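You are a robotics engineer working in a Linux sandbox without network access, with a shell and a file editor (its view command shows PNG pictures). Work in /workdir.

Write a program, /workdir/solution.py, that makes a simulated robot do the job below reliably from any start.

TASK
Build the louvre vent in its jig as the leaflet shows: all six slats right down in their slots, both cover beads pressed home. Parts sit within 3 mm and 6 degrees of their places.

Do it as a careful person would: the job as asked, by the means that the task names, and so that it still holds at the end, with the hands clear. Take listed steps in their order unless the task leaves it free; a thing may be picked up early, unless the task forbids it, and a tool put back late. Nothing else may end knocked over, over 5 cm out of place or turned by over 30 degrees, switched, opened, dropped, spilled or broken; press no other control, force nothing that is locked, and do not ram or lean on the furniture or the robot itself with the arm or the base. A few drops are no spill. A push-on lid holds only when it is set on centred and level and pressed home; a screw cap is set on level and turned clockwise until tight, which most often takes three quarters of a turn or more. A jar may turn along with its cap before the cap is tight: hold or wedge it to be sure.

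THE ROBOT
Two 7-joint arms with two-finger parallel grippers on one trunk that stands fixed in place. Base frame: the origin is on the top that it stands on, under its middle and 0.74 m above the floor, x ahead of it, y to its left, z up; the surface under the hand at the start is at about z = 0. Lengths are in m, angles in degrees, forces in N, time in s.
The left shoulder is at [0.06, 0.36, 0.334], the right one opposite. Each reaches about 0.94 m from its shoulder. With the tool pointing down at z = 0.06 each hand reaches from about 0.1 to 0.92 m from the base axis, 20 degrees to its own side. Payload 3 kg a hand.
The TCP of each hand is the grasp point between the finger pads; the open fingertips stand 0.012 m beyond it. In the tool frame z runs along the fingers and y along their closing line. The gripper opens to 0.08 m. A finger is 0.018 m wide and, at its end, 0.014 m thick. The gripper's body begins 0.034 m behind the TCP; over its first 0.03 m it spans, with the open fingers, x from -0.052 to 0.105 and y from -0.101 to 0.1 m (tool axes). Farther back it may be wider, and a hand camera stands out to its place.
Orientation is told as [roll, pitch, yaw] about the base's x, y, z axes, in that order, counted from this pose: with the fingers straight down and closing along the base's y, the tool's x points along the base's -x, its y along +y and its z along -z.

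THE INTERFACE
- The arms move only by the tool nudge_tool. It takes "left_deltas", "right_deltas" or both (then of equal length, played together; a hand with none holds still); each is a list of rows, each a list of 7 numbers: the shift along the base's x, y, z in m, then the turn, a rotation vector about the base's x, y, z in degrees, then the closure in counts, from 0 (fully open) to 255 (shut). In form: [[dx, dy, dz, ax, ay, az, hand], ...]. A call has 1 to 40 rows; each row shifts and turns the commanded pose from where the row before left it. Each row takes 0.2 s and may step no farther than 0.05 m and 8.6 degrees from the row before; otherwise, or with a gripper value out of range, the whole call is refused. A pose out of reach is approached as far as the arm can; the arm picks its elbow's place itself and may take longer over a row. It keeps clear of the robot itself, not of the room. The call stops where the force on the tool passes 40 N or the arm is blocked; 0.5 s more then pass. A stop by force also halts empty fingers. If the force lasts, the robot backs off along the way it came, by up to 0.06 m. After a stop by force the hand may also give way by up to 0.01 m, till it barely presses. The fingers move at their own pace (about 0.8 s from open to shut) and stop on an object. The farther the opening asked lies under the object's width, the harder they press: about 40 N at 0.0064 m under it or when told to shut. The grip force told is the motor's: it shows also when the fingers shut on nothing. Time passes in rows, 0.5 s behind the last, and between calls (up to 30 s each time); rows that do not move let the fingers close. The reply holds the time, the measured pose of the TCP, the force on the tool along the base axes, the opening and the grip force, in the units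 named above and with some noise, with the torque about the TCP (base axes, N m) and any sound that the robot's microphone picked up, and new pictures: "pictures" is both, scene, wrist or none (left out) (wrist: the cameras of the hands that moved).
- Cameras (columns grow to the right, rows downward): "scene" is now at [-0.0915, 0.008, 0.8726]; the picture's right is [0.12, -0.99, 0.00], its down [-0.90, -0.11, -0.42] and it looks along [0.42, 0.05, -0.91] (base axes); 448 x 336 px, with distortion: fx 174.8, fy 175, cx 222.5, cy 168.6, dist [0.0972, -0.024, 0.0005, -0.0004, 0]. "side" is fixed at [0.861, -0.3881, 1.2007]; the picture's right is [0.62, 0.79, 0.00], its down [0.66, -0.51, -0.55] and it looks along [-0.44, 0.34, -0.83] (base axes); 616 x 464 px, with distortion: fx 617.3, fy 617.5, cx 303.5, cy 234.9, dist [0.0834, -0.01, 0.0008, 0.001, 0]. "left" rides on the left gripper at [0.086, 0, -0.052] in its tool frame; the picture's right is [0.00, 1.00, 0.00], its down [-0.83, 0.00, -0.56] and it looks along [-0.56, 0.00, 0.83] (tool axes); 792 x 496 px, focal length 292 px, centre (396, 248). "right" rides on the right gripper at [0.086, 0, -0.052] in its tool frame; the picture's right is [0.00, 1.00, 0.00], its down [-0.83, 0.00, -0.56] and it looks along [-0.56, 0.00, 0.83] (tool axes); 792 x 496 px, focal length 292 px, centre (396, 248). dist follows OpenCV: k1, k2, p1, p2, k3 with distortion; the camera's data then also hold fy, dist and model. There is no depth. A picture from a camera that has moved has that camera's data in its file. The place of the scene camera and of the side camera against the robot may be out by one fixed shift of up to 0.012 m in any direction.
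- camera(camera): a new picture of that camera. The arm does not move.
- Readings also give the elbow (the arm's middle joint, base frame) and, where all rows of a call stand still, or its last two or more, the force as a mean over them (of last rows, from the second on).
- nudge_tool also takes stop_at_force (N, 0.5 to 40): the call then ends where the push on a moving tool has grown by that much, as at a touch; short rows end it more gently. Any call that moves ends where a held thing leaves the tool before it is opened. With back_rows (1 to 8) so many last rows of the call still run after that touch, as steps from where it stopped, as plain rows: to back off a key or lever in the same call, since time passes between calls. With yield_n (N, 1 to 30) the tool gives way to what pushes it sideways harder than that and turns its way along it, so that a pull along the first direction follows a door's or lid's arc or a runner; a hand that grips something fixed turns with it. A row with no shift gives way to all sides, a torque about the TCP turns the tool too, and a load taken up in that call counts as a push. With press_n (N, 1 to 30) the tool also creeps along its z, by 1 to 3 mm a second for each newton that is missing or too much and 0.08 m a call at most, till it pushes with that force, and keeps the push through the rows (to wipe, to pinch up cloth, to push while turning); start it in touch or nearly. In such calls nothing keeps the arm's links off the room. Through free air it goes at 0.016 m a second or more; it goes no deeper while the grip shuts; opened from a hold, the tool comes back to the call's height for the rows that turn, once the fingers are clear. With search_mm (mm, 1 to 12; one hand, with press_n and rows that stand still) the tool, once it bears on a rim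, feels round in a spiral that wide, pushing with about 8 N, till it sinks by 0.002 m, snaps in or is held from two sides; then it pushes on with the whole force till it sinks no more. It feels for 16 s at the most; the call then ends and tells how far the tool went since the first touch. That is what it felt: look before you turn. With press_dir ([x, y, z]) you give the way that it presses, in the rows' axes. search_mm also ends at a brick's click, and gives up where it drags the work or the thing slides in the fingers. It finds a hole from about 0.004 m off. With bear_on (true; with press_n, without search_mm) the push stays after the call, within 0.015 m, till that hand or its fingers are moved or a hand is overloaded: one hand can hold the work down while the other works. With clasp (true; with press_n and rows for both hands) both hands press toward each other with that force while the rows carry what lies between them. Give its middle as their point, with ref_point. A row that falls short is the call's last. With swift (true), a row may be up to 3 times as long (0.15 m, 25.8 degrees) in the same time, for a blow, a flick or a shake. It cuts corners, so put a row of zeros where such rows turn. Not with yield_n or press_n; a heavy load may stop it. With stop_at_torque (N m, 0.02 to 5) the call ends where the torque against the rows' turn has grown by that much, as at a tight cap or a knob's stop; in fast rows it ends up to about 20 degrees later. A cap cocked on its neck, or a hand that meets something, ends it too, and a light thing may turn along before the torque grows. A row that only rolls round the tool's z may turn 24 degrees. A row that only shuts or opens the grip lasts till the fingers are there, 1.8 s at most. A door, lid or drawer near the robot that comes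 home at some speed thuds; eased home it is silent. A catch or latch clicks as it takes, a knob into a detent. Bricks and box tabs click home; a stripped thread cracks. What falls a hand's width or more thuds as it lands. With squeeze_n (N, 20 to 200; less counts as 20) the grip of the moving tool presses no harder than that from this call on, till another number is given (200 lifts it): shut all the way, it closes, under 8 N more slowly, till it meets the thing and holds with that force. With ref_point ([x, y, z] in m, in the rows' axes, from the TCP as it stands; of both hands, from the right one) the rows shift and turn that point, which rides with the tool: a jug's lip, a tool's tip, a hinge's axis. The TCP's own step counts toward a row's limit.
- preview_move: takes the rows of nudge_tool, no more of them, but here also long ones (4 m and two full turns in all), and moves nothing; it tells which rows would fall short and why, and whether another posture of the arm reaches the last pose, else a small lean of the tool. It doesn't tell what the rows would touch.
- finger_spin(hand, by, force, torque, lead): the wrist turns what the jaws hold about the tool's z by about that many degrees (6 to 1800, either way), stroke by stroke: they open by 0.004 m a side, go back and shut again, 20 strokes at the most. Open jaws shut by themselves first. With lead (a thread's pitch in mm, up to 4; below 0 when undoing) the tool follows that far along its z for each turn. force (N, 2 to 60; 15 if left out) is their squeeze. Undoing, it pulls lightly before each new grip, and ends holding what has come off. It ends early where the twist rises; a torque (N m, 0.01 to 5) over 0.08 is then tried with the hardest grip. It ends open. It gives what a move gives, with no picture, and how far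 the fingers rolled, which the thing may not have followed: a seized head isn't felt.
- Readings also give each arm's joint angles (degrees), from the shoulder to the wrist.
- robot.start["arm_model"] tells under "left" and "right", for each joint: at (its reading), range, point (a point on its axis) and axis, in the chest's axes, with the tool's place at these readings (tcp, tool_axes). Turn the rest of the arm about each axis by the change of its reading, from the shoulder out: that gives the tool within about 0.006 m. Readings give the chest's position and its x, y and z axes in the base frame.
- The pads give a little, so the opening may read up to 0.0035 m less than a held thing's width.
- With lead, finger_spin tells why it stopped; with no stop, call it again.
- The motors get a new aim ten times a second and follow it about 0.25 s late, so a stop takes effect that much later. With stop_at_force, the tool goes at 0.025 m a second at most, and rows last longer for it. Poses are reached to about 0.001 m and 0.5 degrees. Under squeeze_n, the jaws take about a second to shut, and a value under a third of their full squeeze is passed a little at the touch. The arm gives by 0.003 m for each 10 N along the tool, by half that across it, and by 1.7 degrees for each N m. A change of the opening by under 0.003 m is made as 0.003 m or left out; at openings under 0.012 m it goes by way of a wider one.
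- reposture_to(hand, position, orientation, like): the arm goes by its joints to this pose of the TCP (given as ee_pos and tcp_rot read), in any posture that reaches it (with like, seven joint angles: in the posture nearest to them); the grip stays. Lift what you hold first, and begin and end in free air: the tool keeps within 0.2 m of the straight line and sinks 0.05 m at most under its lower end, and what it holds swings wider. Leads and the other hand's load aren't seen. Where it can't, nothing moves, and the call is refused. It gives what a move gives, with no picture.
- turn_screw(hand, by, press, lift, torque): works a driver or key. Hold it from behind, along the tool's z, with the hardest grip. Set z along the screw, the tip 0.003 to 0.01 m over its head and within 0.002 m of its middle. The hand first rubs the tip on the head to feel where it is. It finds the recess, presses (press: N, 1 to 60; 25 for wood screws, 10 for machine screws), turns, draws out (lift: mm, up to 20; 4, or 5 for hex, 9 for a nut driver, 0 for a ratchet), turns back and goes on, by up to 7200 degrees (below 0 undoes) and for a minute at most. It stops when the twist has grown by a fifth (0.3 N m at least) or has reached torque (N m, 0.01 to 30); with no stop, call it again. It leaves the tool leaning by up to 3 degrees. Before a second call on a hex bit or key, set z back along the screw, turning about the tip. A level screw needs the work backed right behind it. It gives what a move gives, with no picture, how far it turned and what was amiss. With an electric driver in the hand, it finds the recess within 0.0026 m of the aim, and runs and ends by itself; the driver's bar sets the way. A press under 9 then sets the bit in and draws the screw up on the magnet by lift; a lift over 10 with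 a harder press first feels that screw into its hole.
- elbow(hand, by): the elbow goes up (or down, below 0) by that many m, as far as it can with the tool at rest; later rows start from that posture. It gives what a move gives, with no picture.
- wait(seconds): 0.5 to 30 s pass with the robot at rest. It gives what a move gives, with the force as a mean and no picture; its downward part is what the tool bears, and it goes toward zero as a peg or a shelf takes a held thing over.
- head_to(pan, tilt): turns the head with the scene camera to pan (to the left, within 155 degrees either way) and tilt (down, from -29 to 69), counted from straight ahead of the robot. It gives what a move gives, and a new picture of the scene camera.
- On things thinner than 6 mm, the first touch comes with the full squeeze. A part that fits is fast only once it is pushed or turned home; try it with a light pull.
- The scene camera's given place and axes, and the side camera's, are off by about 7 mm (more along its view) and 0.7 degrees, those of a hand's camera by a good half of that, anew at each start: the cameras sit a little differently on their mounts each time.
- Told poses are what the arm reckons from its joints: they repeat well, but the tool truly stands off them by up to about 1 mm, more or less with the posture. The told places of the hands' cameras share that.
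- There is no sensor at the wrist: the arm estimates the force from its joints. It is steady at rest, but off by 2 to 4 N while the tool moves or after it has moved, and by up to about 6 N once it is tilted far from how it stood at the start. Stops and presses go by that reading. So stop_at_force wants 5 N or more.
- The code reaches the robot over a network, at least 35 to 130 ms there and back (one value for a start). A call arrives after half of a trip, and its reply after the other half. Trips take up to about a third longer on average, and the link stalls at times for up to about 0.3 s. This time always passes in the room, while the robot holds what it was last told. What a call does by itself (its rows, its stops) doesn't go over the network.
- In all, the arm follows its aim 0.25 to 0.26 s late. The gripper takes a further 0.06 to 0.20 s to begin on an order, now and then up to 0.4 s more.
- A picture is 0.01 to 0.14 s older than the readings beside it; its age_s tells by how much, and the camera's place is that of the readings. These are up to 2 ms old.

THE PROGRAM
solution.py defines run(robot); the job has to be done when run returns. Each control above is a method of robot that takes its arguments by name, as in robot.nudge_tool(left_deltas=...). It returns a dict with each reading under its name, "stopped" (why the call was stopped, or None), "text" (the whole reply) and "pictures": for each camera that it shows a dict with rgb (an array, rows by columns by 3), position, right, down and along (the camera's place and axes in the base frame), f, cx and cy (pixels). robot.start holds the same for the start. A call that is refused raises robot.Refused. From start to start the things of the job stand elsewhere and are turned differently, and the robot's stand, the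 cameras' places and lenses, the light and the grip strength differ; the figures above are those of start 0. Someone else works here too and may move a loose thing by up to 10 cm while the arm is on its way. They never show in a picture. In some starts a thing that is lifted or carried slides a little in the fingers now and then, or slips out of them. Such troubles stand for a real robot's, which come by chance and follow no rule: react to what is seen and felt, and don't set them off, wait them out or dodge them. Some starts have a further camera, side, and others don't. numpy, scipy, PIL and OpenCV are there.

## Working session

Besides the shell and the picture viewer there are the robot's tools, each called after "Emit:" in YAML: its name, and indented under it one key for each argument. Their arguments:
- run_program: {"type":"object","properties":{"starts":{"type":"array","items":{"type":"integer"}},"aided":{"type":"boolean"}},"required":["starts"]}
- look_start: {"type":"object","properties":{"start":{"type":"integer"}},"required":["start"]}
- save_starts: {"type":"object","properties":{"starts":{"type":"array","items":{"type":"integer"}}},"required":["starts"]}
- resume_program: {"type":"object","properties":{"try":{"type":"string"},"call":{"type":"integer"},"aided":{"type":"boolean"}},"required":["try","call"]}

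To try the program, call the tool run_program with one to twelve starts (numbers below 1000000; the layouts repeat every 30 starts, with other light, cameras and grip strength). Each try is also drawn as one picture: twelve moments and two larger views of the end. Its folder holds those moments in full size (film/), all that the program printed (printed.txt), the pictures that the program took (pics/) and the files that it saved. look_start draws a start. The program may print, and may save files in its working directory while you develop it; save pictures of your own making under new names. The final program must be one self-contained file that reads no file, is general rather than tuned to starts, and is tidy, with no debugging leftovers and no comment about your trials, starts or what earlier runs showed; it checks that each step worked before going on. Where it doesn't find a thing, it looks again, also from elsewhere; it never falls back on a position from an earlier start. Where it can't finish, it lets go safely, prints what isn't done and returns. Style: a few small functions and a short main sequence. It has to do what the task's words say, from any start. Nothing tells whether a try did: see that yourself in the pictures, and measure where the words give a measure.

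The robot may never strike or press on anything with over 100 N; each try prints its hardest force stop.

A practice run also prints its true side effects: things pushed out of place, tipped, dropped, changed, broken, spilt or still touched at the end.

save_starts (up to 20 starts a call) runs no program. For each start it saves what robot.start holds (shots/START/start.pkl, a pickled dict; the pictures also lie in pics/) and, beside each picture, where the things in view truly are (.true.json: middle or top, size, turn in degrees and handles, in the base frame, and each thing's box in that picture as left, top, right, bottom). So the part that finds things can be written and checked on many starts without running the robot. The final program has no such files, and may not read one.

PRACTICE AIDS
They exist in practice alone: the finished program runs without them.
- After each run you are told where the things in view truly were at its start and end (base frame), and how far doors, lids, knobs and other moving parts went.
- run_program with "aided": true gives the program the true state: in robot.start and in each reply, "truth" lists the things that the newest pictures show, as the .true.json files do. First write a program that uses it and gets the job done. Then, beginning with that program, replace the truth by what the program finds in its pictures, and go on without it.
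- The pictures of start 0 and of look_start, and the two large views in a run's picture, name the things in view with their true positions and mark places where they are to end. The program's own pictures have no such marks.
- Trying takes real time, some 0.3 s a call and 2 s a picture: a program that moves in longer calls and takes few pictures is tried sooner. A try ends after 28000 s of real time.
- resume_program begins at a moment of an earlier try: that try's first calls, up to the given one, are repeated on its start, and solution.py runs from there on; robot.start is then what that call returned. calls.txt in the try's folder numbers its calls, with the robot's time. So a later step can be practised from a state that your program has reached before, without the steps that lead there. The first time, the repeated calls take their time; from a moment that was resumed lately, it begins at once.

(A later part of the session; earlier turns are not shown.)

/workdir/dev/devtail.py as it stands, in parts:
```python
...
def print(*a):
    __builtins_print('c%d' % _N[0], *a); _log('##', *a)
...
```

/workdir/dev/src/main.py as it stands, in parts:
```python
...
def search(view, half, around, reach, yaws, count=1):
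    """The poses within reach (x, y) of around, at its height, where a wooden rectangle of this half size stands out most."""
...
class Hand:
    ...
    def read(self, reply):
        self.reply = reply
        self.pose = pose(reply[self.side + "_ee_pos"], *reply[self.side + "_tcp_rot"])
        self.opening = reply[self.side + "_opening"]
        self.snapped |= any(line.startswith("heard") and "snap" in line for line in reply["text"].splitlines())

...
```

```bash
cd /workdir/dev; cat devtail.py; cat mk.sh mkres.py summ.py br.sh lg.sh; ls /workdir; ls /workdir/tries 2>/dev/null | tail -20
```

```text
# ---- dev instrumentation ----
import sys as _sys, time as _time, re as _re, pickle as _pickle, traceback as _tb
np.set_printoptions(suppress=True, linewidth=220, precision=2)
_LOG = open('log.txt', 'w'); _N = [0]; _T = [None]; _FITS = []
def _log(*a): __builtins_print(*a, file=_LOG); _LOG.flush()
__builtins_print = print
def print(*a):
    __builtins_print('c%d' % _N[0], *a); _log('##', *a)
class _Rob:
    def __init__(s, r): s.r = r; s.start = r.start; s.Refused = r.Refused
    def __getattr__(s, name):
        def call(**kw):
            o = getattr(s.r, name)(**kw); _N[0] += 1
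            side = 'left' if 'left_deltas' in kw or kw.get('hand') == 'left' else 'right'
            rows = kw.get(side + '_deltas', [[0] * 7])
            extra = [l for l in o['text'].split('\n') if l.startswith('heard') or 'went since' in l or 'short' in l]
            st = _re.sub(r'the force on the tool changed by as much.*', 'TOUCH', o['stopped'] or '')[:110]
            _log(_N[0], side[0], name[:5], 't%.0f' % o['time_s'], 'n%d g%d' % (len(rows), rows[-1][6]), ','.join(k[:5] for k in kw if 'deltas' not in k), (np.array(o[side + '_ee_pos']) * 1000).round(1), o[side + '_tcp_rot'],
                 'F', o[side + '_ft_force'], 'T', o[side + '_torque'], 'op%.1f' % (o[side + '_opening'] * 1000), np.round(o[side + '_joint angles']).astype(int), st, *extra)
            if o.get('truth'): _T[0] = o['truth']
            for p in o.get('pictures', {}).values(): p['call'] = _N[0]
            return o
        return call
_vi = View.__init__
def _vinit(s, picture, mount): _vi(s, picture, mount); s.call = picture.get('call')
View.__init__ = _vinit
_fit = fit
def fit(views, shape, guess, slack, *a, **k):
    m0 = views[0].mount.copy()
    p, sup = _fit(views, shape, guess, slack, *a, **k)
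    name = getattr(shape, 'name', 'frame'); tr = ''
    c = [t for t in _T[0] or [] if t['name'] in ('louvre ' + name, 'cover ' + name)]
    if c:
        t = min(c, key=lambda t: np.linalg.norm(t['centre'] - p[:3, 3])); q = apply(p, (0, 0, dict(frame=-.018, slat=0, bead=-.0045)[name]))
        tr = 'ERR %s true yaw %s tilt %s' % (((q - t['centre']) * 1000).round(1), t['yaw'], t['tilt'])
    _log('   fit', name, [v.call for v in views], 'sup %.2f' % sup, 'moved', offset(guess, p), 'at', (p[:3, 3] * 1000).round(1), Rotation.from_matrix(p[:3, :3]).as_euler('xyz', degrees=True).round(1), tr, ('mount %s' % views[0].mount) if k.get('calibrate') else '')
    _FITS.append(dict(calls=[v.call for v in views], name=name, guess=guess.copy(), slack=slack, a=a, k=k, mount=m0, pose=p.copy(), sup=sup))
    return p, sup
_las = look_at_slot
def look_at_slot(hand, slot):
    global _log
    keep = _log; lines = []; _log = lambda *a: (lines.append(a) if a[0] == '   fit' and a[1] == 'slat' else keep(*a))
    try: r = _las(hand, slot)
    finally: _log = keep
    best = max(lines, key=lambda a: a[3])
    _log('   SLOT', slot, 'proud', None if r is None else round(r * 1000, 1), 'sups', ' '.join(a[3][4:] for a in lines), best[-2])
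    return r
_search = search
_SEARCH = []
def search(view, *a, **k):
    _SEARCH.append((view.call, view.mount.copy(), a, k)); _pickle.dump(_SEARCH, open('search.pkl', 'wb'))
    r = _search(view, *a, **k); _log('   search', view.call, [(p[:2, 3] * 1000).round().tolist() for p in r]); return r
_survey = survey
def survey(views, *a, **k):
    r = _survey(views, *a, **k); _log('   survey', [v.call for v in views], [(p[:3, 3] * 1000).round().tolist() for p in r]); return r
_fl = find_loose
def find_loose(hand, part, *a):
    r = _fl(hand, part, *a)
    _log('   LOOSE', part.name, None if r is None else (offset(hand.spot(), r)[:3].round(), Rotation.from_matrix(r[:3, :3]).as_euler('xyz', degrees=True).round())); return r
_run = run
def run(robot):
    try: _run(_Rob(robot))
    except Exception: _log(_tb.format_exc()); raise
    finally: _pickle.dump(_FITS, open('fits.pkl', 'wb'))
#!/bin/bash
cd /workdir; cat dev/src/main.py dev/devtail.py > solution.py; python3 -c "import ast;ast.parse(open('solution.py').read())"
"""mkres.py RUN call 'code' : builds solution.py that resumes with the run's calibration and runs the code (left, right are defined)"""
import sys,pickle,subprocess
run,call,code=sys.argv[1],int(sys.argv[2]),sys.argv[3]
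d='/workdir/runs/'+run
side={int(l.split()[0]):l.split()[1] for l in open(d+'/log.txt') if l[:1].isdigit()}
cal={}
for f in pickle.load(open(d+'/fits.pkl','rb')):
    if f['name']=='frame' and f['calls'][-1]<=call and f['sup']>.6: cal[side[f['calls'][-1]]]=(f['pose'].tolist(),f['mount'].tolist())
subprocess.run('/workdir/dev/mk.sh')
open('/workdir/solution.py','a').write('''

TRIES = 3
def _run(robot):
    left, right = Hand(robot, "left"), Hand(robot, "right")
    left.partner, right.partner = right, left
    for hand, (frame, mount) in ((left, %r), (right, %r)):
        hand.frame, hand.mount[:] = np.array(frame), mount
    %s
    left.park(); right.park()
'''%(cal['l'],cal['r'],code))
"""summ.py RUNPREFIX: one line per start"""
import sys,glob,re
for d in sorted(glob.glob('/workdir/runs/%s_*'%sys.argv[1])):
    L=open(d+'/log.txt').read().split('\n'); out=[]; last='0'; prev=None
    for i,l in enumerate(L):
        if l[:1].isdigit(): last=l.split()[0]
        if l.startswith('##'):
            t=l[3:].replace('the ','').replace(' is to be seen','').replace('part has slipped','slip').replace('fingers did not close on part','nogrip').replace('fit_','')
            out.append('@'+last if t==prev else '['+t+' @'+last+']'); prev=t
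        if 'DROP' in l: out.append('DROP')
        m=re.match(r'(\d+) . nudge \S+ n(\d+) g255 stop_ .*?(stopped in row (\d+))?( \(\w+ hand\): .*)?$',l)
        if m and re.search(r'op[45]\.',l) and m.group(4) and int(m.group(4))<int(m.group(2))-3: out.append('%s/%s'%(m.group(4) or '-',m.group(2)))
        if 'SLOT' in l and 'None' not in l: out.append('p'+l.split()[3]); prev=None
        if 'searc' in l and l[0].isdigit(): out.append('SEARCH')
        if 'press,press ' in l: out.append('drag')
        if ' repos ' in l: out.append('repos')
        if 'snap' in l and l[0].isdigit(): out.append('snap')
        if 'passed its limit' in l: out.append('LIMIT@'+last)
        if 'out of reach' in l: out.append('reach@'+last)
        if 'LOOSE' in l: out.append('{'+re.sub(r'[^-0-9None]+',' ',l[14:]).strip()+'}')
        if 'Traceback' in l: out.append('CRASH')
    print(d.split('/')[-1][-3:],' '.join(out))
#!/bin/bash
# br.sh RUN from to : brief log without looks
cd /workdir/dev; r=$1; [ "$r" = last ] && r=$(ls ../runs | tail -1)
W=175 ./lg.sh $r $2 $3 | grep -v "fit \|search\|pictu\|survey" | sed -E 's/ t[0-9]+ n[0-9]+//; s/ F \[[^]]*\]//' | cut -c1-${C:-125}
#!/bin/bash
# lg.sh RUN from to : compact log
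awk -v a=$2 -v b=${3:-99999} '/^[0-9]/{n=$1} n>=a && n<=b' /workdir/runs/$1/log.txt | sed -E 's/ nudge//; s/ T \[[^]]*\]//; s/ moved \[[^]]*\]//; s/ +/ /g; s/stopped in row/STOP/; s/\((left|right) hand\): //' | cut -c1-${W:-190}
dev
pics
runs
shots
solution.py
start0
```

```bash
cd /workdir/dev; sed -n 278,350p src/main.py; cat exp5.py exp9.py | head -90
```

```text
    for face in survey(views, part.rolled(flat), around, reach):
        yield face @ pose((0, 0, -min(part.half)), roll=90 * flat)


def can_lie(views, part, body, frame):
    """Whether the pose is clear of the board and the frame's wood, and the views bear out the ends that are over the board."""
    local = np.linalg.inv(frame) @ body
    middle = np.abs(local[:2, 3])
    in_frame = local[2, 3] < 0 and all(middle < FRAME_OUTER) and any(middle > FRAME_INNER)
    in_board = apply(local, part.corners)[:, 2].min() < BOARD_TOP - 0.006
    seen = np.sum([ends_seen(view, part, body) for view in views], 0) >= 2
    beyond = np.abs(apply(local, [(end * part.half[0], 0, 0) for end in (-1, 1)])[:, 0]) > BOARD_EDGE - 0.012
    return any(seen) and all(seen | beyond) and not in_frame and not in_board


def pick_out(views, part, around, reach, frame, taken):
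    """The pose of a loose part within reach of around and away from the taken poses, or None."""
    best, best_support = None, 0.5
    for guess in guesses(views, part, around, reach):
        body, support = fit(views, part, guess, [6, 7, 7, 8, 4, 4])
        if support > best_support and can_lie(views, part, body, frame) and all(distance(body, t) > 0.008 for t in taken):
            best, best_support = body, support
        if best_support > 0.8:
            break
    return best


def dowels_on_top(views, bead):
    """Whether something stands out at the dowels' places on the bead's +z side."""
    lines = np.array([[(end * HOLE[1] + x, 0, BEAD.half[2] + 0.005) for x in np.linspace(-0.008, 0.008, 17)] for end in (-1, 1)])
    profiles = [cv2.remap(view.shade, np.array([view.project(bead, line) for line in lines], np.float32), None, cv2.INTER_LINEAR)
                for view in views]
    return np.median(np.ptp(np.mean(profiles, 3), axis=2)) > 0.13


SLAT_GRIP, BEAD_GRIP = pose((0, 0, 0.023), pitch=17), pose((0, 0, 0.0115), pitch=20)
FINGERTIPS = pose((0, 0, 0.0146), pitch=10)
CAMERA = (-0.086, 0, 0.052)
END_GRIP = 0.012
PLACES = [(0, 0.3), (0, 0.14), (0, -0.04), (0.08, 0.27), (-0.08, 0.27), (0.08, 0.04), (-0.08, 0.04), (0, 0.44)]
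ELBOW_UP = [0, -22, 0, 137, 0, 81, 0]
TRIES = 6


class Trouble(Exception):
    """A step has not worked out."""


class Hand:
    """An arm with its gripper and camera, and the frame's pose as this arm has measured it."""

    def __init__(self, robot, side):
        self.robot, self.side, self.sign = robot, side, 1 if side == "left" else -1
        self.partner, self.frame, self.mount = None, None, np.zeros(6)
        self.closure = 0
        self.held_width, self.safe_place = 0, None
        self.snapped = False
        self.read(robot.start)
        self.aim = self.pose

    def read(self, reply):
        self.reply = reply
        self.pose = pose(reply[self.side + "_ee_pos"], *reply[self.side + "_tcp_rot"])
        self.opening = reply[self.side + "_opening"]
        self.snapped |= any(line.startswith("heard") and "snap" in line for line in reply["text"].splitlines())

    def send(self, rows, **options):
        """Plays the rows and tells whether something stopped them."""
        self.read(self.robot.nudge_tool(**{self.side + "_deltas": [[*map(float, r), self.closure] for r in rows]}, **options))
        if self.reply["stopped"]:
            self.aim = self.pose
        if self.held_width and self.opening < self.held_width / 2:
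            self.held_width = self.opening if self.opening > 0.003 else 0


import os as _os, random as _random
_S = int(_os.getcwd().split('start')[-1]) if 'start' in _os.getcwd() else 0
_R = _random.Random(_S)
_DROP = {}
_send = Hand.send
def _dsend(self, rows, **o):
    left = _DROP.get(self.side)
    if self.held_width and left is not None:
        d = np.cumsum([np.linalg.norm(r[:3]) for r in rows])
        if d[-1] > left:
            k = int(np.argmax(d > left)); _DROP[self.side] = None
            wide = int(255 * (1 - (self.held_width + 0.02) / 0.08))
            r = [[*map(float, x), 255 if i < k - 1 else wide] for i, x in enumerate(rows[:k + 3])]
            self.read(self.robot.nudge_tool(**{self.side + '_deltas': r})); self.aim = self.pose
            _log('   DROP')
            return _send(self, [[0] * 6])
        _DROP[self.side] = left - d[-1]
    return _send(self, rows, **o)
Hand.send = _dsend


_PLAN = {}
def _plan():
    k = _R.randrange(6); _PLAN['slat', k] = 0.03 + _R.uniform(0.0, 0.165 + 0.06 * (k % 3))
    for rail in (1, -1): _PLAN['bead', rail] = _R.uniform(0.02, 0.5)
_plan()
_ins, _pb = insert_slat, place_bead
def insert_slat(hand, slot):
    _DROP[hand.side] = _PLAN.pop(('slat', slot), None)
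    try: return _ins(hand, slot)
    finally: _DROP[hand.side] = None
def place_bead(hand, bead, rail):
    _DROP[hand.side] = _PLAN.pop(('bead', rail), None)
    try: return _pb(hand, bead, rail)
    finally: _DROP[hand.side] = None
```

```bash
cd /workdir; cp dev/src/main.py solution.py
```

```text
(no output)
```

Emit:
run_program:
  starts: [300,301,302]

```text
start 300: the program ran to its end; ended at 442 s after 197 calls; force stops 0; side effects: none; picture: runs/042_start300/film.png
truly, at the start (base frame, m): louvre slat middle [0.31, 0.265, 0.043], turned -90.0 degrees; louvre slat middle [0.31, 0.315, 0.043], turned -90.0 degrees; louvre slat middle [0.31, 0.365, 0.043], turned -90.0 degrees; louvre slat middle [0.31, -0.125, 0.043], turned -90.0 degrees; louvre slat middle [0.31, -0.175, 0.043], turned -90.0 degrees; louvre slat middle [0.31, -0.225, 0.043], turned -90.0 degrees; cover bead middle [0.31, -0.3, 0.033], turned 0.0 degrees; cover bead middle [0.31, 0.44, 0.033], turned 0.0 degrees; louvre vent leaflet middle [0.564, 0.061, 0.133], turned -88.0 degrees
truly, at the end (base frame, m): louvre slat middle [0.31, 0.144, 0.039], turned -90.0 degrees; louvre slat middle [0.311, 0.116, 0.039], turned -90.0 degrees; louvre slat middle [0.31, 0.087, 0.039], turned -90.0 degrees; louvre slat middle [0.31, 0.058, 0.039], turned -90.0 degrees; louvre slat middle [0.31, 0.029, 0.039], turned -90.0 degrees; louvre slat middle [0.31, 0.0, 0.039], turned -90.0 degrees; cover bead middle [0.236, 0.071, 0.057], turned 90.0 degrees; cover bead middle [0.384, 0.071, 0.057], turned -90.0 degrees; blue buffing cloth middle [0.301, 0.605, 0.018], its own corners [[0.192, 0.576, 0.001], [0.3, 0.602, 0.001], [0.421, 0.672, 0.001], [0.324, 0.541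, 0.001]], 26% lying open
fit_slat: the part has slipped
fit_bead: the part has slipped

start 301: the program ran to its end; ended at 334 s after 167 calls; force stops 0; side effects: none; picture: runs/042_start301/film.png
truly, at the start (base frame, m): louvre slat middle [0.31, 0.215, 0.043], turned -90.0 degrees; louvre slat middle [0.31, 0.265, 0.043], turned -90.0 degrees; louvre slat middle [0.31, 0.315, 0.043], turned -90.0 degrees; louvre slat middle [0.31, -0.175, 0.043], turned -90.0 degrees; louvre slat middle [0.31, -0.225, 0.043], turned -90.0 degrees; louvre slat middle [0.31, -0.275, 0.043], turned -90.0 degrees; cover bead middle [0.31, -0.35, 0.033], turned 0.0 degrees; cover bead middle [0.31, 0.39, 0.033], turned 0.0 degrees; louvre vent leaflet middle [0.559, -0.038, 0.133], turned -90.0 degrees; louvre frame middle [0.31, 0.02, 0.038], turned -90.0 degrees; louvre vent kit board middle [0.31, 0.02, 0.018], turned -90.0 degrees
truly, at the end (base frame, m): louvre slat middle [0.31, 0.094, 0.039], turned -90.0 degrees; louvre slat middle [0.311, 0.065, 0.039], turned -90.0 degrees; louvre slat middle [0.31, 0.036, 0.039], turned -90.0 degrees; louvre slat middle [0.311, 0.007, 0.039], turned -90.0 degrees; louvre slat middle [0.31, -0.022, 0.039], turned -90.0 degrees; louvre slat middle [0.31, -0.051, 0.039], turned -90.0 degrees; cover bead middle [0.236, 0.021, 0.057], turned 90.0 degrees; cover bead middle [0.384, 0.021, 0.057], turned -90.0 degrees; blue buffing cloth middle [0.301, 0.555, 0.018], its own corners [[0.192, 0.526, 0.001], [0.3, 0.552, 0.001], [0.421, 0.622, 0.001], [0.324, 0.491, 0.001]], 26% lying open

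start 302: the program ran to its end; ended at 326 s after 168 calls; force stops 0; side effects: none; picture: runs/042_start302/film.png
truly, at the start (base frame, m): louvre slat middle [0.31, 0.215, 0.043], turned -90.0 degrees; louvre slat middle [0.31, 0.265, 0.043], turned -90.0 degrees; louvre slat middle [0.31, 0.315, 0.043], turned -90.0 degrees; louvre slat middle [0.31, -0.175, 0.043], turned -90.0 degrees; louvre slat middle [0.31, -0.225, 0.043], turned -90.0 degrees; louvre slat middle [0.31, -0.275, 0.043], turned -90.0 degrees; cover bead middle [0.31, -0.35, 0.033], turned 0.0 degrees; cover bead middle [0.31, 0.39, 0.033], turned 0.0 degrees; louvre vent leaflet middle [0.576, -0.082, 0.133], turned -90.0 degrees; louvre frame middle [0.31, 0.02, 0.038], turned -90.0 degrees; louvre vent kit board middle [0.31, 0.02, 0.018], turned -90.0 degrees
truly, at the end (base frame, m): louvre slat middle [0.311, 0.093, 0.039], turned -90.0 degrees; louvre slat middle [0.31, 0.064, 0.039], turned -90.0 degrees; louvre slat middle [0.311, 0.035, 0.039], turned -90.0 degrees; louvre slat middle [0.311, 0.006, 0.039], turned -90.0 degrees; louvre slat middle [0.311, -0.023, 0.039], turned -90.0 degrees; louvre slat middle [0.31, -0.052, 0.039], turned -90.0 degrees; cover bead middle [0.237, 0.019, 0.057], turned 90.0 degrees; cover bead middle [0.385, 0.019, 0.057], turned -90.0 degrees; blue buffing cloth middle [0.301, 0.555, 0.018], its own corners [[0.192, 0.526, 0.001], [0.3, 0.552, 0.001], [0.421, 0.622, 0.001], [0.324, 0.491, 0.001]], 26% lying open
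```

View /workdir/runs/042_start300/film.png

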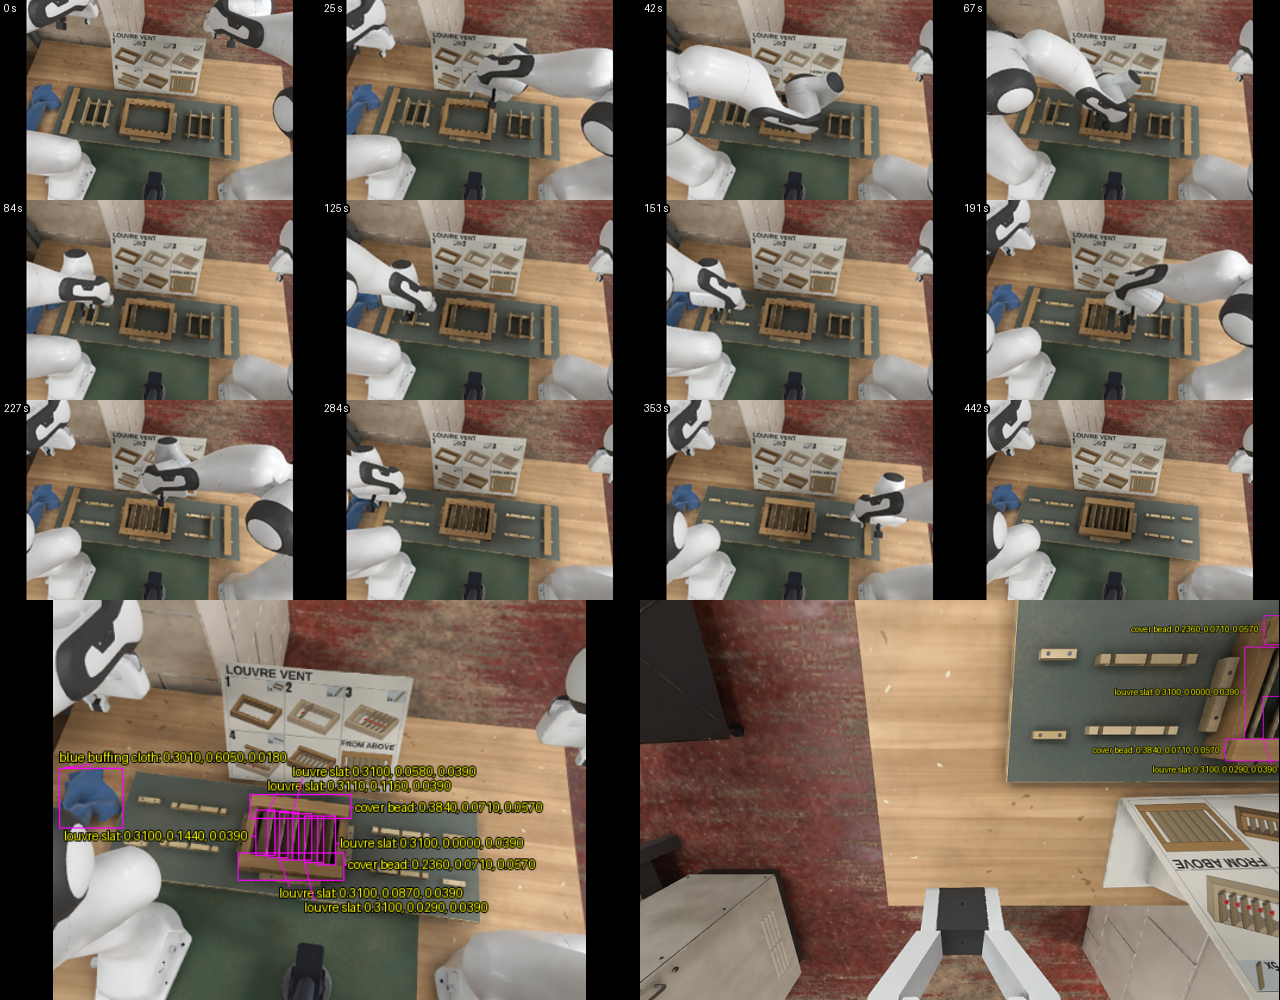

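```bash
cd /workdir; cat runs/042_start300/printed.txt; head -5 runs/042_start300/calls.txt; ls runs/042_start300
```

```text
fit_slat: the part has slipped
fit_bead: the part has slipped
1 1.2 s nudge_tool
2 2.0 s nudge_tool
3 4.9 s nudge_tool
4 6.1 s nudge_tool
5 6.9 s nudge_tool
calls.txt
film
film.png
pics
printed.txt
solution.py
```

```bash
cd /workdir/dev; ls src; grep -n "def refresh" -A7 src/main_v3.py; grep -n "def place_bead" -A26 src/main_v3.py; grep -n "def fit_bead" -A10 src/main_v3.py; python3 summ.py 041; ls ../runs | awk -F_ '{print $1}' | uniq -c | tr '\n' ' '
```

```text
main.py
main_s.py
main_v1.py
main_v2.py
main_v3.py
main_v4.py
vis.py
441:def refresh(hand, view):
442-    """Follows the frame, which has some play in its jig."""
443-    frame, support = fit([view], FRAME, hand.frame, [2, 2, 1, 0.03, 0.03, 0.5], (12, 6, 3, 2))
444-    if support > 0.35:
445-        hand.frame = frame
446-
447-
448-def find_slat(hand):
620:def place_bead(hand, rail):
621-    """Sets a bead on the rail with both dowels in their holes."""
622-    def held(view):
623-        return fit([view], BEAD, hand.pose @ np.linalg.inv(grip), [0.1, 2, 3, 0.1, 2, 1], (10, 5, 2, 2))[0]
624-
625-    grip = hand.take(level(find_bead(hand)), BEAD_GRIP, 2 * BEAD.half[1])
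626-    hand.move(hand.spot(0, 0.12, 0.06) @ grip)
627-    hand.snapped = False
628-    for _ in range(3):
629-        view = hand.view_from(raised(bead_on_rail(hand, rail), 0.028) @ grip @ pose(pitch=3))
630-        refresh(hand, view)
631-        grip = np.linalg.inv(held(view)) @ hand.pose
632-        home = bead_on_rail(hand, rail)
633-        hand.move(raised(home, 0.013) @ grip, pace=0.02)
634-        hand.step(raised(home, 0.002) @ grip, pace=0.001, stop_at_force=5)
635-        if offset(home, hand.pose @ np.linalg.inv(grip))[2] > 3.5:
636-            hand.rest(5, press_n=8, press_dir=[0, 0, -1], search_mm=3)
637-        off = offset(home, held(hand.view()))
638-        if hand.snapped or off[2] + 1000 * HOLE[1] * abs(np.radians(off[4])) < 5:
639-            hand.let_go()
640-            return hand.rise(0.035)
641-        hand.rise(0.012)
642-    raise Trouble("the bead's dowels do not find their holes")
643-
644-
645-def press_bead(hand, rail):
646-    """Presses on the bead's middle with the shut fingertips until it snaps home."""
160 [slat: slip @28] {None} p-0.3 p-0.2 p-0.2 p-0.3 p-0.2 p0.1 {1 369 -20 3 0 0} DROP [bead: slip @147] {-0 222 -17 -3 -0 -1} snap {-2 -370 -19 3 0 0} DROP @190 {-73 0 5 -1 0 90} snap
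161 p-0.2 p-0.3 p-0.2 p0.1 DROP [slat: slip @94] {None} p0.1 p0.4 {-1 369 -20 2 0 -0} DROP [bead: slip @148] {-1 326 -24 143 0 2} [bead: nogrip @170] {-0 325 -24 143 0 1} [bead: slip @193] {8 326 -24 144 0 0} [bead: nogrip @215] [Not done: far bead, near bead @226]
162 DROP [slat: slip @30] {None} p-0.1 p0.0 [slat: no upright slat @71] {3 146 -23 53 -0 -0} drag LIMIT@89 {63 158 -34 88 -0 -1} repos p-0.3 p-0.1 p-0.1 p0.1 {1 369 -19 -1 -0 -0} DROP [bead: slip @201] {8 160 -31 -179 0 -1} repos reach@234 repos {15 223 -7 91 -0 -0} {16 230 -16 -1 -0 -5} snap {-1 -371 -20 1 -0 -0} DROP @289 {1 -205 -17 1 0 1} SEARCH snap
165 DROP [slat: slip @29] {None} p-0.3 p-0.3 p0.1 p-0.1 p-0.1 p0.2 {0 369 -19 5 0 -0} DROP [bead: slip @147] {19 89 4 2 0 -23} snap {-0 -371 -19 1 -0 -0} DROP @191 {-1 -232 -17 -0 -0 -0} SEARCH snap
166 p-0.2 DROP [slat: slip @45] {None} p-0.1 [slat: no upright slat @71] {5 146 -24 56 0 -0} drag {26 157 -32 87 0 -8} drag {65 155 -32 86 -0 -6} [recover_slat: slip @112] [slat: no upright slat @118] {67 154 -33 -88 -0 -6} repos p-0.0 p-0.0 p-0.1 p-0.2 repos {-1 369 -20 1 -0 -0} DROP [bead: slip @236] {-1 254 -16 4 -0 -0} snap {-1 -371 -20 -1 0 -0} DROP @276 {-1 -371 -20 -2 0 -0} SEARCH snap
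178 DROP [slat: slip @30] repos {None} @46 {None} p-0.3 p-0.2 [slat: no upright slat @87] {3 156 -34 -90 0 -1} drag {59 156 -34 -89 -0 -0} repos repos p-0.3 p-0.2 p-0.3 p-0.3 repos {-0 369 -19 6 -0 -0} DROP [bead: slip @219] {None} [bead: no bead is to be had @256] {64 12 9 -1 -3 -84} {14 225 -17 -1 0 -0} snap repos {-1 -370 -20 0 -0 0} DROP [bead: slip @318] {8 -155 -33 -178 -0 -3} reach@353 repos {15 -225 -7 -88 -0 0} {16 -230 -18 1 -0 6} @381 {16 -229 -17 0 -0 6} SEARCH snap
      1 002       1 004       1 005       1 006       1 007       1 008       6 009      12 010       1 011       1 013       2 014      12 015       1 016       1 017       2 018       1 019       1 020      12 021      12 022       1 023       1 024       1 025       8 026       1 027       1 028       1 029       1 030       1 031       1 032       1 033       1 034       1 035       1 036       1 037       1 038       1 039       1 040       6 041       3 042 
```

```bash
cd /workdir/dev; cat > t15.py <<'E'
import glob,re,sys
for d in sorted(glob.glob('/workdir/runs/0*_*')):
    n=int(d.split('/')[-1][:3])
    if n not in (15,21,22,26,41): continue
    try: L=open(d+'/log.txt').read().split('\n')
    except: continue
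    for i,l in enumerate(L):
        if l.startswith('   fit frame') and L[i+1].startswith('   fit bead'):
            g=lambda s,k:[float(x) for x in re.search(k+r' \[([^]]*)\]',s).group(1).split()]
            sup=float(re.search(r'sup (\S+)',l).group(1)); mv=g(l,'moved'); bm=g(L[i+1],'moved')
            nxt=L[i+2:i+8]; s=[x for x in nxt if 'searc' in x and x[:1].isdigit()]
            side=L[i-1].split()[1]
            print(d.split('/')[-1][::1].replace('start',''),side,'sup %.2f'%sup,'fr mv %5.1f %5.1f %5.2f'%(mv[0],mv[1],mv[5]),'bead mv %5.1f %5.1f %5.2f %5.2f'%(bm[1],bm[2],bm[4],bm[5]), ('SEARCH '+re.sub(r'.*went since','',s[0])[:70]) if s else '')
E
python3 t15.py | awk '$2=="r" || /SEARCH/'
```

```text
021_120 l sup 0.60 fr mv  -0.2   0.6  0.07 bead mv   0.5   1.1 -0.64  0.15 SEARCH  the first touch: [-0.0013, -0.0021, 0.0]
021_120 r sup 0.25 fr mv   1.9  -1.6 -0.58 bead mv   0.4  -0.4 -0.26 -0.21 SEARCH  the first touch: [-0.0013, -0.0008, -0.0071]
021_122 r sup 0.23 fr mv   1.4   0.6  0.03 bead mv  -0.7  -1.2 -0.40 -0.06 
021_123 l sup 0.60 fr mv   0.2  -0.6  0.20 bead mv   0.7  -0.1  0.17 -0.02 SEARCH  the first touch: [-0.0001, -0.0017, -0.009] heard: snap
021_123 r sup 0.27 fr mv   2.0  -0.3  0.07 bead mv  -0.6  -0.8  0.13  0.13 SEARCH  the first touch: [-0.001, 0.0015, -0.0091] heard: snap
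021_124 l sup 0.56 fr mv  -0.2   0.2 -0.07 bead mv  -0.7  -0.5  0.20  0.07 SEARCH  the first touch: [0.0009, 0.002, -0.0093] heard: snap
021_124 r sup 0.23 fr mv   1.8  -0.6  0.05 bead mv  -0.6  -0.4 -0.29 -0.19 
021_125 r sup 0.26 fr mv   1.8  -0.1 -0.09 bead mv  -0.5  -0.5 -0.16 -0.12 
021_126 r sup 0.23 fr mv   1.1   0.3 -0.03 bead mv   1.0   0.1 -0.22  0.19 
021_127 r sup 0.26 fr mv   2.1   0.2 -0.00 bead mv  -1.1  -0.3 -0.17 -0.08 
021_128 r sup 0.25 fr mv   2.2   0.3  0.04 bead mv  -0.6  -0.2 -0.11 -0.24 
021_129 r sup 0.24 fr mv   1.7  -0.0  0.07 bead mv  -0.1  -4.1 -0.66 -0.01 
026_157 r sup 0.24 fr mv   1.8  -0.4  0.06 bead mv   0.6  -0.2 -0.02 -0.17 SEARCH  the first touch: [-0.0003, -0.0004, -0.0058]
026_163 r sup 0.24 fr mv   1.5   0.4  0.07 bead mv  -0.6  -0.6 -0.15  0.05 SEARCH  the first touch: [-0.0007, 0.0018, -0.0009]
026_164 r sup 0.22 fr mv   1.6  -0.0 -0.03 bead mv   0.5  -3.2 -0.23 -0.14 
041_160 r sup 0.29 fr mv   1.2   0.4  0.10 bead mv   0.8  -0.8 -0.55  0.20 
041_162 r sup 0.36 fr mv   1.7  -0.4  0.09 bead mv  -0.5  -0.3 -0.11 -0.16 SEARCH  the first touch: [-0.0024, 0.0011, -0.0082]
041_165 r sup 0.25 fr mv   1.4  -0.0 -0.00 bead mv   0.9   0.2 -0.27 -0.10 SEARCH  the first touch: [-0.0011, -0.0013, -0.0009]
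041_166 r sup 0.24 fr mv   1.9   0.2  0.11 bead mv   1.1  -0.4 -0.10 -0.09 SEARCH  the first touch: [-0.0007, -0.0014, -0.006]
041_178 r sup 0.22 fr mv   0.7  -0.2  0.22 bead mv   0.2  -0.0 -0.02 -0.05 SEARCH  the first touch: [-0.0004, -0.0003, -0.0009] heard: snap
```

```bash
cd /workdir/dev; for s in 160 162 165 166 178; do echo == $s; grep -n "fit frame" ../runs/041_start$s/log.txt | tail -9 | sed -E 's/ +/ /g' | cut -c1-170; done
```

```text
== 160
200: fit frame [116] sup 0.97 moved [ 0.06 -0.11 -0.05 -0.01 0. 0.01] at [359.3 20.9 55.6] [-0. 0.1 0.3] ERR [-0.7 0.9 -0.4] true yaw -90.0 tilt 0 
212: fit frame [123] sup 0.94 moved [-0.22 0.46 0.1 0. 0. 0.06] at [359.1 21.4 55.7] [-0. 0.1 0.4] ERR [-0.9 1.4 -0.3] true yaw -90.0 tilt 0 
222: fit frame [131] sup 0.97 moved [ 0.27 -0.23 -0.07 -0.01 0. -0.02] at [359.3 21.1 55.6] [-0. 0.1 0.3] ERR [-1.7 1.1 -0.4] true yaw -90.0 tilt 0 
228: fit frame [135] sup 0.98 moved [0.19 0.4 0.13 0.01 0. 0.12] at [361.2 21. 56.8] [ 0.1 -0. 0.2] ERR [0.2 1. 0.8] true yaw -90.0 tilt 0 
256: fit frame [151] sup 0.98 moved [ 0.08 -0.03 0.08 0. 0. -0. ] at [361.2 20.9 56.9] [ 0.1 -0. 0.2] ERR [0.3 0.9 0.9] true yaw -90.0 tilt 0 
274: fit frame [163] sup 0.57 moved [ 0.03 -0.46 -0.21 -0. 0. 0.01] at [361.3 20.5 56.7] [ 0.1 -0. 0.3] ERR [0.3 0.5 0.7] true yaw -90.0 tilt 0 
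290: fit frame [176] sup 0.58 moved [ 0.58 -0.06 0.18 -0. -0. -0.07] at [359.9 21.1 55.8] [-0. 0.1 0.3] ERR [-1.1 1.1 -0.2] true yaw -90.0 tilt 0 
312: fit frame [188] sup 0.29 moved [ 1.23 0.37 0.18 -0. -0. 0.1 ] at [361.2 21.5 56. ] [-0. 0.1 0.4] ERR [ 0.1 1.5 -0. ] true yaw -90.0 tilt 0 
322: fit frame [194] sup 0.27 moved [ 3.39 0.37 0.54 -0. -0. 0. ] at [363.3 21.5 56.3] [-0. 0.1 0.3] ERR [2.3 1.5 0.3] true yaw -90.0 tilt 0 
== 162
296: fit frame [170] sup 0.98 moved [ 0.26 -0.04 -0.21 -0.01 0. 0.02] at [360.6 69.5 55.4] [-0. 0. 0.] ERR [ 0.6 -1.5 -0.6] true yaw -90.0 tilt 0 
308: fit frame [177] sup 0.91 moved [ 0.02 0.18 -0.12 0. 0. 0.02] at [360.7 69.7 55.3] [-0. 0. 0.1] ERR [ 0.6 -1.3 -0.7] true yaw -90.0 tilt 0 
317: fit frame [184] sup 0.99 moved [ 0.14 -0.3 0.25 -0. -0. 0.04] at [360.8 69.4 55.6] [-0. 0. 0.1] ERR [-0.2 -1.6 -0.4] true yaw -90.0 tilt 0 
323: fit frame [188] sup 0.98 moved [ 0.42 0.12 -0.15 -0. 0. 0.2 ] at [360.5 71.5 56.6] [0. 0. 0.1] ERR [-0.5 0.5 0.6] true yaw -90.0 tilt 0 
348: fit frame [205] sup 0.99 moved [-0.06 -0.01 0.02 -0. 0. -0. ] at [360.5 71.4 56.6] [0. 0. 0.1] ERR [-0.5 0.5 0.6] true yaw -90.0 tilt 0 
438: fit frame [264] sup 0.55 moved [-0.15 -0.28 -0.32 -0. 0. -0.18] at [360.3 71.2 56.3] [ 0. 0. -0.] ERR [-0.7 0.2 0.3] true yaw -90.0 tilt 0 
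454: fit frame [277] sup 0.55 moved [ 0.07 0.32 0.22 -0. 0. -0.05] at [360.9 69.7 55.8] [-0. 0. 0.] ERR [-0.1 -1.3 -0.2] true yaw -90.0 tilt 0 
482: fit frame [293] sup 0.58 moved [ 0.22 0.2 0.27 0. -0. -0.06] at [361.1 69.9 56. ] [-0. 0. -0.] ERR [ 0.1 -1.1 0. ] true yaw -90.0 tilt 0 
500: fit frame [305] sup 0.36 moved [ 1.67 -0.39 -0.61 0. -0. 0.09] at [362.8 69.5 55.4] [-0. 0. 0.1] ERR [ 1.7 -1.5 -0.6] true yaw -90.0 tilt 0 
== 165
204: fit frame [116] sup 0.95 moved [-0.11 0.28 -0.27 -0.01 0. 0.01] at [309.2 20.8 55.4] [-0.1 -0. -0. ] ERR [-0.8 -0.2 -0.6] true yaw -90.0 tilt 0 
216: fit frame [123] sup 0.92 moved [ 0.38 -0.01 -0.07 0. 0. -0.05] at [309.6 20.8 55.3] [-0.1 -0. -0.1] ERR [-0.4 -0.2 -0.7] true yaw -90.0 tilt 0 
225: fit frame [130] sup 0.95 moved [-0.21 0.11 0.34 -0. -0. 0.05] at [309.4 20.9 55.7] [-0.1 -0. -0. ] ERR [-0.6 -0.1 -0.3] true yaw -90.0 tilt 0 
231: fit frame [134] sup 0.99 moved [-0.06 0.19 -0.05 0. -0. 0.02] at [310.7 20. 56.1] [-0. -0. 0.] ERR [ 0.7 -1. 0.1] true yaw -90.0 tilt 0 
256: fit frame [151] sup 0.81 moved [-0.11 0.06 0.09 0. 0. -0.02] at [310.6 20.1 56.2] [-0. -0. -0.] ERR [ 0.6 -0.9 0.2] true yaw -90.0 tilt 0 
285: fit frame [166] sup 0.61 moved [-0.3 0.01 -0.1 0. 0. 0.03] at [310.3 20.1 56.1] [-0. -0. 0.] ERR [ 0.3 -0.9 0.1] true yaw -90.0 tilt 0 
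301: fit frame [179] sup 0.51 moved [ 0.1 -0.11 0.22 -0. -0. 0.03] at [309.5 20.8 55.9] [-0.1 -0. 0. ] ERR [-0.5 -0.2 -0.1] true yaw -90.0 tilt 0 
325: fit frame [195] sup 0.53 moved [ 0.08 -0.23 -0.15 0. -0. -0.03] at [309.6 20.6 55.7] [-0.1 -0. -0. ] ERR [-0.4 -0.5 -0.3] true yaw -90.0 tilt 0 
343: fit frame [207] sup 0.25 moved [ 1.38 -0.03 0.1 0. 0. -0. ] at [311. 20.5 55.8] [-0.1 -0. -0. ] ERR [ 1. -0.5 -0.2] true yaw -90.0 tilt 0 
== 166
372: fit frame [205] sup 0.99 moved [-0.41 -0.29 0.07 -0. 0. -0. ] at [309.1 20.7 55.5] [-0.1 0. -0. ] ERR [-0.9 -0.3 -0.5] true yaw -90.0 tilt 0 
384: fit frame [212] sup 0.92 moved [0.35 0.21 0.06 0.01 0. 0.06] at [309.4 21. 55.5] [-0.1 0. 0. ] ERR [-0.6 -0.1 -0.5] true yaw -90.0 tilt 0 
393: fit frame [219] sup 0.99 moved [ 0.07 0.13 0.01 -0. 0. -0.04] at [309.5 21.1 55.5] [-0.1 0. 0. ] ERR [-0.5 0.1 -0.5] true yaw -90.0 tilt 0 
400: fit frame [224] sup 0.99 moved [ 0.13 0.52 -0.18 0. -0. 0.02] at [311.1 20.5 56.3] [ 0. -0. -0.1] ERR [ 1.1 -0.5 0.3] true yaw -90.0 tilt 0 
424: fit frame [240] sup 0.99 moved [ 0.03 -0.21 0.1 0. -0. 0. ] at [311.1 20.3 56.4] [ 0.1 -0. -0.1] ERR [ 1.1 -0.7 0.4] true yaw -90.0 tilt 0 
442: fit frame [252] sup 0.62 moved [-0.55 -0.01 -0.18 -0. -0. 0.02] at [310.6 20.3 56.2] [ 0. -0. -0.1] ERR [ 0.6 -0.7 0.2] true yaw -90.0 tilt 0 
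458: fit frame [265] sup 0.59 moved [-0.19 -0.41 0.07 -0. -0. 0.04] at [309.3 20.7 55.6] [-0.1 0. 0. ] ERR [-0.7 -0.4 -0.4] true yaw -90.0 tilt 0 
485: fit frame [280] sup 0.57 moved [ 0.06 0.11 -0. -0. -0. -0.02] at [309.4 20.8 55.6] [-0.1 0. 0. ] ERR [-0.6 -0.3 -0.4] true yaw -90.0 tilt 0 
507: fit frame [292] sup 0.24 moved [ 1.86 0.24 0.08 0. -0. 0.11] at [311.2 21. 55.7] [-0.1 0. 0.1] ERR [ 1.2 -0. -0.3] true yaw -90.0 tilt 0 
== 178
350: fit frame [201] sup 0.96 moved [ 0.21 0.27 -0.23 0.01 0. 0.03] at [309.4 -78.4 56.9] [ 0. -0. 0.2] ERR [-0.6 0.7 0.9] true yaw -90.0 tilt 0 
357: fit frame [206] sup 0.99 moved [-0.13 0.14 -0.17 -0. -0. 0.03] at [309.7 -80. 56.7] [ 0. -0. -0.] ERR [-0.3 -1. 0.7] true yaw -90.0 tilt 0 
382: fit frame [223] sup 0.60 moved [-0. -0.37 -0.11 -0. 0. 0.01] at [309.7 -80.4 56.6] [ 0. -0. -0.] ERR [-0.3 -1.4 0.6] true yaw -90.0 tilt 0 
477: fit frame [260] sup 0.60 moved [ 0.12 0.27 0.1 0. -0. -0.02] at [309.8 -80.1 56.7] [ 0. -0. -0.] ERR [-0.2 -1.1 0.7] true yaw -90.0 tilt 0 
533: fit frame [291] sup 0.59 moved [-0.37 0.25 -0.26 -0. 0. -0.01] at [309.4 -79.9 56.4] [ 0. -0. -0.] ERR [-0.6 -0.9 0.4] true yaw -90.0 tilt 0 
550: fit frame [305] sup 0.55 moved [ 0.77 -0.46 -0.02 -0. -0. -0.19] at [310.2 -78.8 56.9] [ 0. -0. 0.] ERR [0.2 0.2 0.9] true yaw -90.0 tilt 0 
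575: fit frame [322] sup 0.60 moved [-0.75 -0.28 0.23 0. 0. 0.06] at [309.4 -79.1 57.1] [ 0. -0. 0.1] ERR [-0.5 -0.1 1.1] true yaw -90.0 tilt 0 
675: fit frame [385] sup 0.60 moved [ 0.32 0.18 -0.06 -0. 0. -0.01] at [309.8 -78.9 57.1] [ 0. -0. 0.1] ERR [-0.2 0.1 1.1] true yaw -90.0 tilt 0 
693: fit frame [397] sup 0.22 moved [ 0.66 -0.25 -0.05 -0. -0. 0.22] at [310.4 -79.2 57. ] [ 0. -0. 0.3] ERR [ 0.4 -0.1 1. ] true yaw -90.0 tilt 0 
```

```bash
cd /workdir/dev; W=230 ./lg.sh 041_start162 84 92 | grep -v "fit \|search"; echo; grep -n "LOOSE slat" ../runs/041_start166/log.txt; W=230 ./lg.sh 041_start166 84 104 | grep -v "fit \|search\|pictu"; sed -n '/^89 /p' ../runs/041_start162/log.txt
```

```text
84 l t225 n6 g255 pictu [425.1 137. 132. ] [0.1, 21.1, 0.0] F [0.7, 0.4, -1.0] op0.0 [ 11 10 17 138 9 52 22] 
85 l t226 n5 g255 pictu [425.1 217.3 132.2] [0.0, 21.1, 0.0] F [0.4, -0.1, -1.7] op0.0 [ 6 5 13 144 7 52 14] 
 survey [83, 84, 85] [[363.0, 217.0, 32.0]]
 LOOSE slat (array([ 3., 146., -23.]), array([53., -0., -0.]))
86 l t233 n1 g255 [425.1 217.2 132.2] [0.0, 21.1, 0.0] F [0.3, -0.1, -1.6] op0.0 [ 6 5 13 144 7 52 14] 
87 l t234 n2 g255 [398.5 217.3 89.1] [0.0, 9.9, 0.1] F [0.9, -0.3, -0.4] op0.0 [ 8 5 14 156 5 29 17] 
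88 l t239 n28 g255 stop_ [398.8 217.4 49.4] [-0.1, 9.7, 0.1] F [1.0, -0.1, -0.2] op0.0 [ 9 13 12 155 2 22 19] STOP 23 TOUCH
89 l t240 n19 g255 press,press [403.1 216.6 49.3] [-0.3, 9.8, -0.1] F [-0.5, -0.3, -0.7] op0.3 [ 8 13 12 154 2 22 18] STOP 3 the force on the tool passed its limit at 74 N (the readings are from after the 
90 l t242 n7 g255 [402.5 216.6 109.6] [-0.3, 9.8, -0.1] F [0.7, -0.4, -0.4] op0.0 [ 8 1 14 156 7 32 16] 
91 l t244 n6 g255 pictu [474.3 297.7 218. ] [0.1, 20.7, -0.1] F [1.3, 0.3, -2.0] op0.0 [ 1 -1 7 135 3 66 6] 
92 l t246 n7 g255 pictu [474.8 136.7 217.6] [0.1, 20.7, -0.1] F [0.6, 0.1, -1.0] op0.0 [ 10 6 15 126 8 66 21] 

103:   LOOSE slat None
173:   LOOSE slat (array([  5., 146., -24.]), array([56.,  0., -0.]))
196:   LOOSE slat (array([ 26., 157., -32.]), array([87.,  0., -8.]))
221:   LOOSE slat (array([ 65., 155., -32.]), array([86., -0., -6.]))
271:   LOOSE slat (array([ 67., 154., -33.]), array([-88.,  -0.,  -6.]))
 survey [83, 84, 85] [[316.0, 164.0, 28.0]]
 LOOSE slat (array([ 5., 146., -24.]), array([56., 0., -0.]))
86 l t228 n1 g255 [378.8 165.6 131. ] [0.1, 21.1, 0.3] F [-1.0, -1.1, 3.6] op0.0 [ 14 2 14 148 12 49 19] 
87 l t229 n2 g255 [351.9 165.7 88.3] [-0.2, 10.1, -0.1] F [-1.2, -0.6, 3.5] op0.0 [ 16 3 17 159 10 27 23] 
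88 l t234 n27 g255 stop_ [352.5 164.4 56. ] [-0.2, 10.2, -0.2] F [-1.5, -1.5, 4.2] op0.0 [ 16 10 16 158 8 21 24] STOP 19 TOUCH
89 l t238 n18 g255 press,press [403.9 165.5 40.9] [-0.1, 10.2, -0.1] F [-2.2, -0.6, 1.7] op0.0 [ 16 17 12 150 4 23 24] 
90 l t240 n6 g255 [404. 165.5 100.7] [-0.1, 10.1, -0.1] F [-0.1, -1.6, 2.4] op0.0 [ 15 6 13 151 7 32 22] 
 survey [91, 92, 93] [[336.0, 177.0, 24.0], [384.0, 89.0, 52.0], [290.0, 141.0, 44.0], [436.0, 194.0, 32.0]]
 survey [94, 95, 96] [[336.0, 177.0, 24.0]]
 LOOSE slat (array([ 26., 157., -32.]), array([87., 0., -8.]))
97 l t279 n1 g255 [399.1 168.7 120.6] [0.2, 21.1, -7.5] F [-0.3, -2.1, 3.0] op0.0 [ 14 7 13 144 7 50 14] 
98 l t280 n2 g255 [372.9 172.3 78.6] [-0.1, 10.0, -7.5] F [0.0, -0.9, 3.3] op0.0 [ 16 7 14 156 5 27 18] 
99 l t285 n23 g255 stop_ [373. 172.2 40. ] [0.0, 10.1, -7.6] F [1.0, -1.2, 2.7] op0.0 [ 17 15 12 155 2 20 20] STOP 23 TOUCH
100 l t288 n14 g255 press,press [413.5 172. 39.7] [0.0, 10.1, -7.5] F [-1.9, -0.1, 8.0] op0.0 [ 16 18 10 148 0 24 18] 
101 l t290 n7 g255 [412.8 172.2 98.8] [0.0, 10.1, -7.6] F [-0.3, -1.9, 2.5] op0.0 [ 15 7 12 150 4 33 16] 
 survey [102, 103, 104] [[375.0, 174.0, 24.0], [386.0, 87.0, 44.0], [487.0, 88.0, 32.0], [348.0, 115.0, 64.0], [427.0, 212.0, 24.0]]
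89 l nudge t240 n19 g255 press,press [403.1 216.6  49.3] [-0.3, 9.8, -0.1] F [-0.5, -0.3, -0.7] T [-0.08, -0.16, 0.0] op0.3 [  8  13  12 154   2  22  18] stopped in row 3 (left hand): the force on the tool passed its limit at 74 N (the readings are from after the 
```

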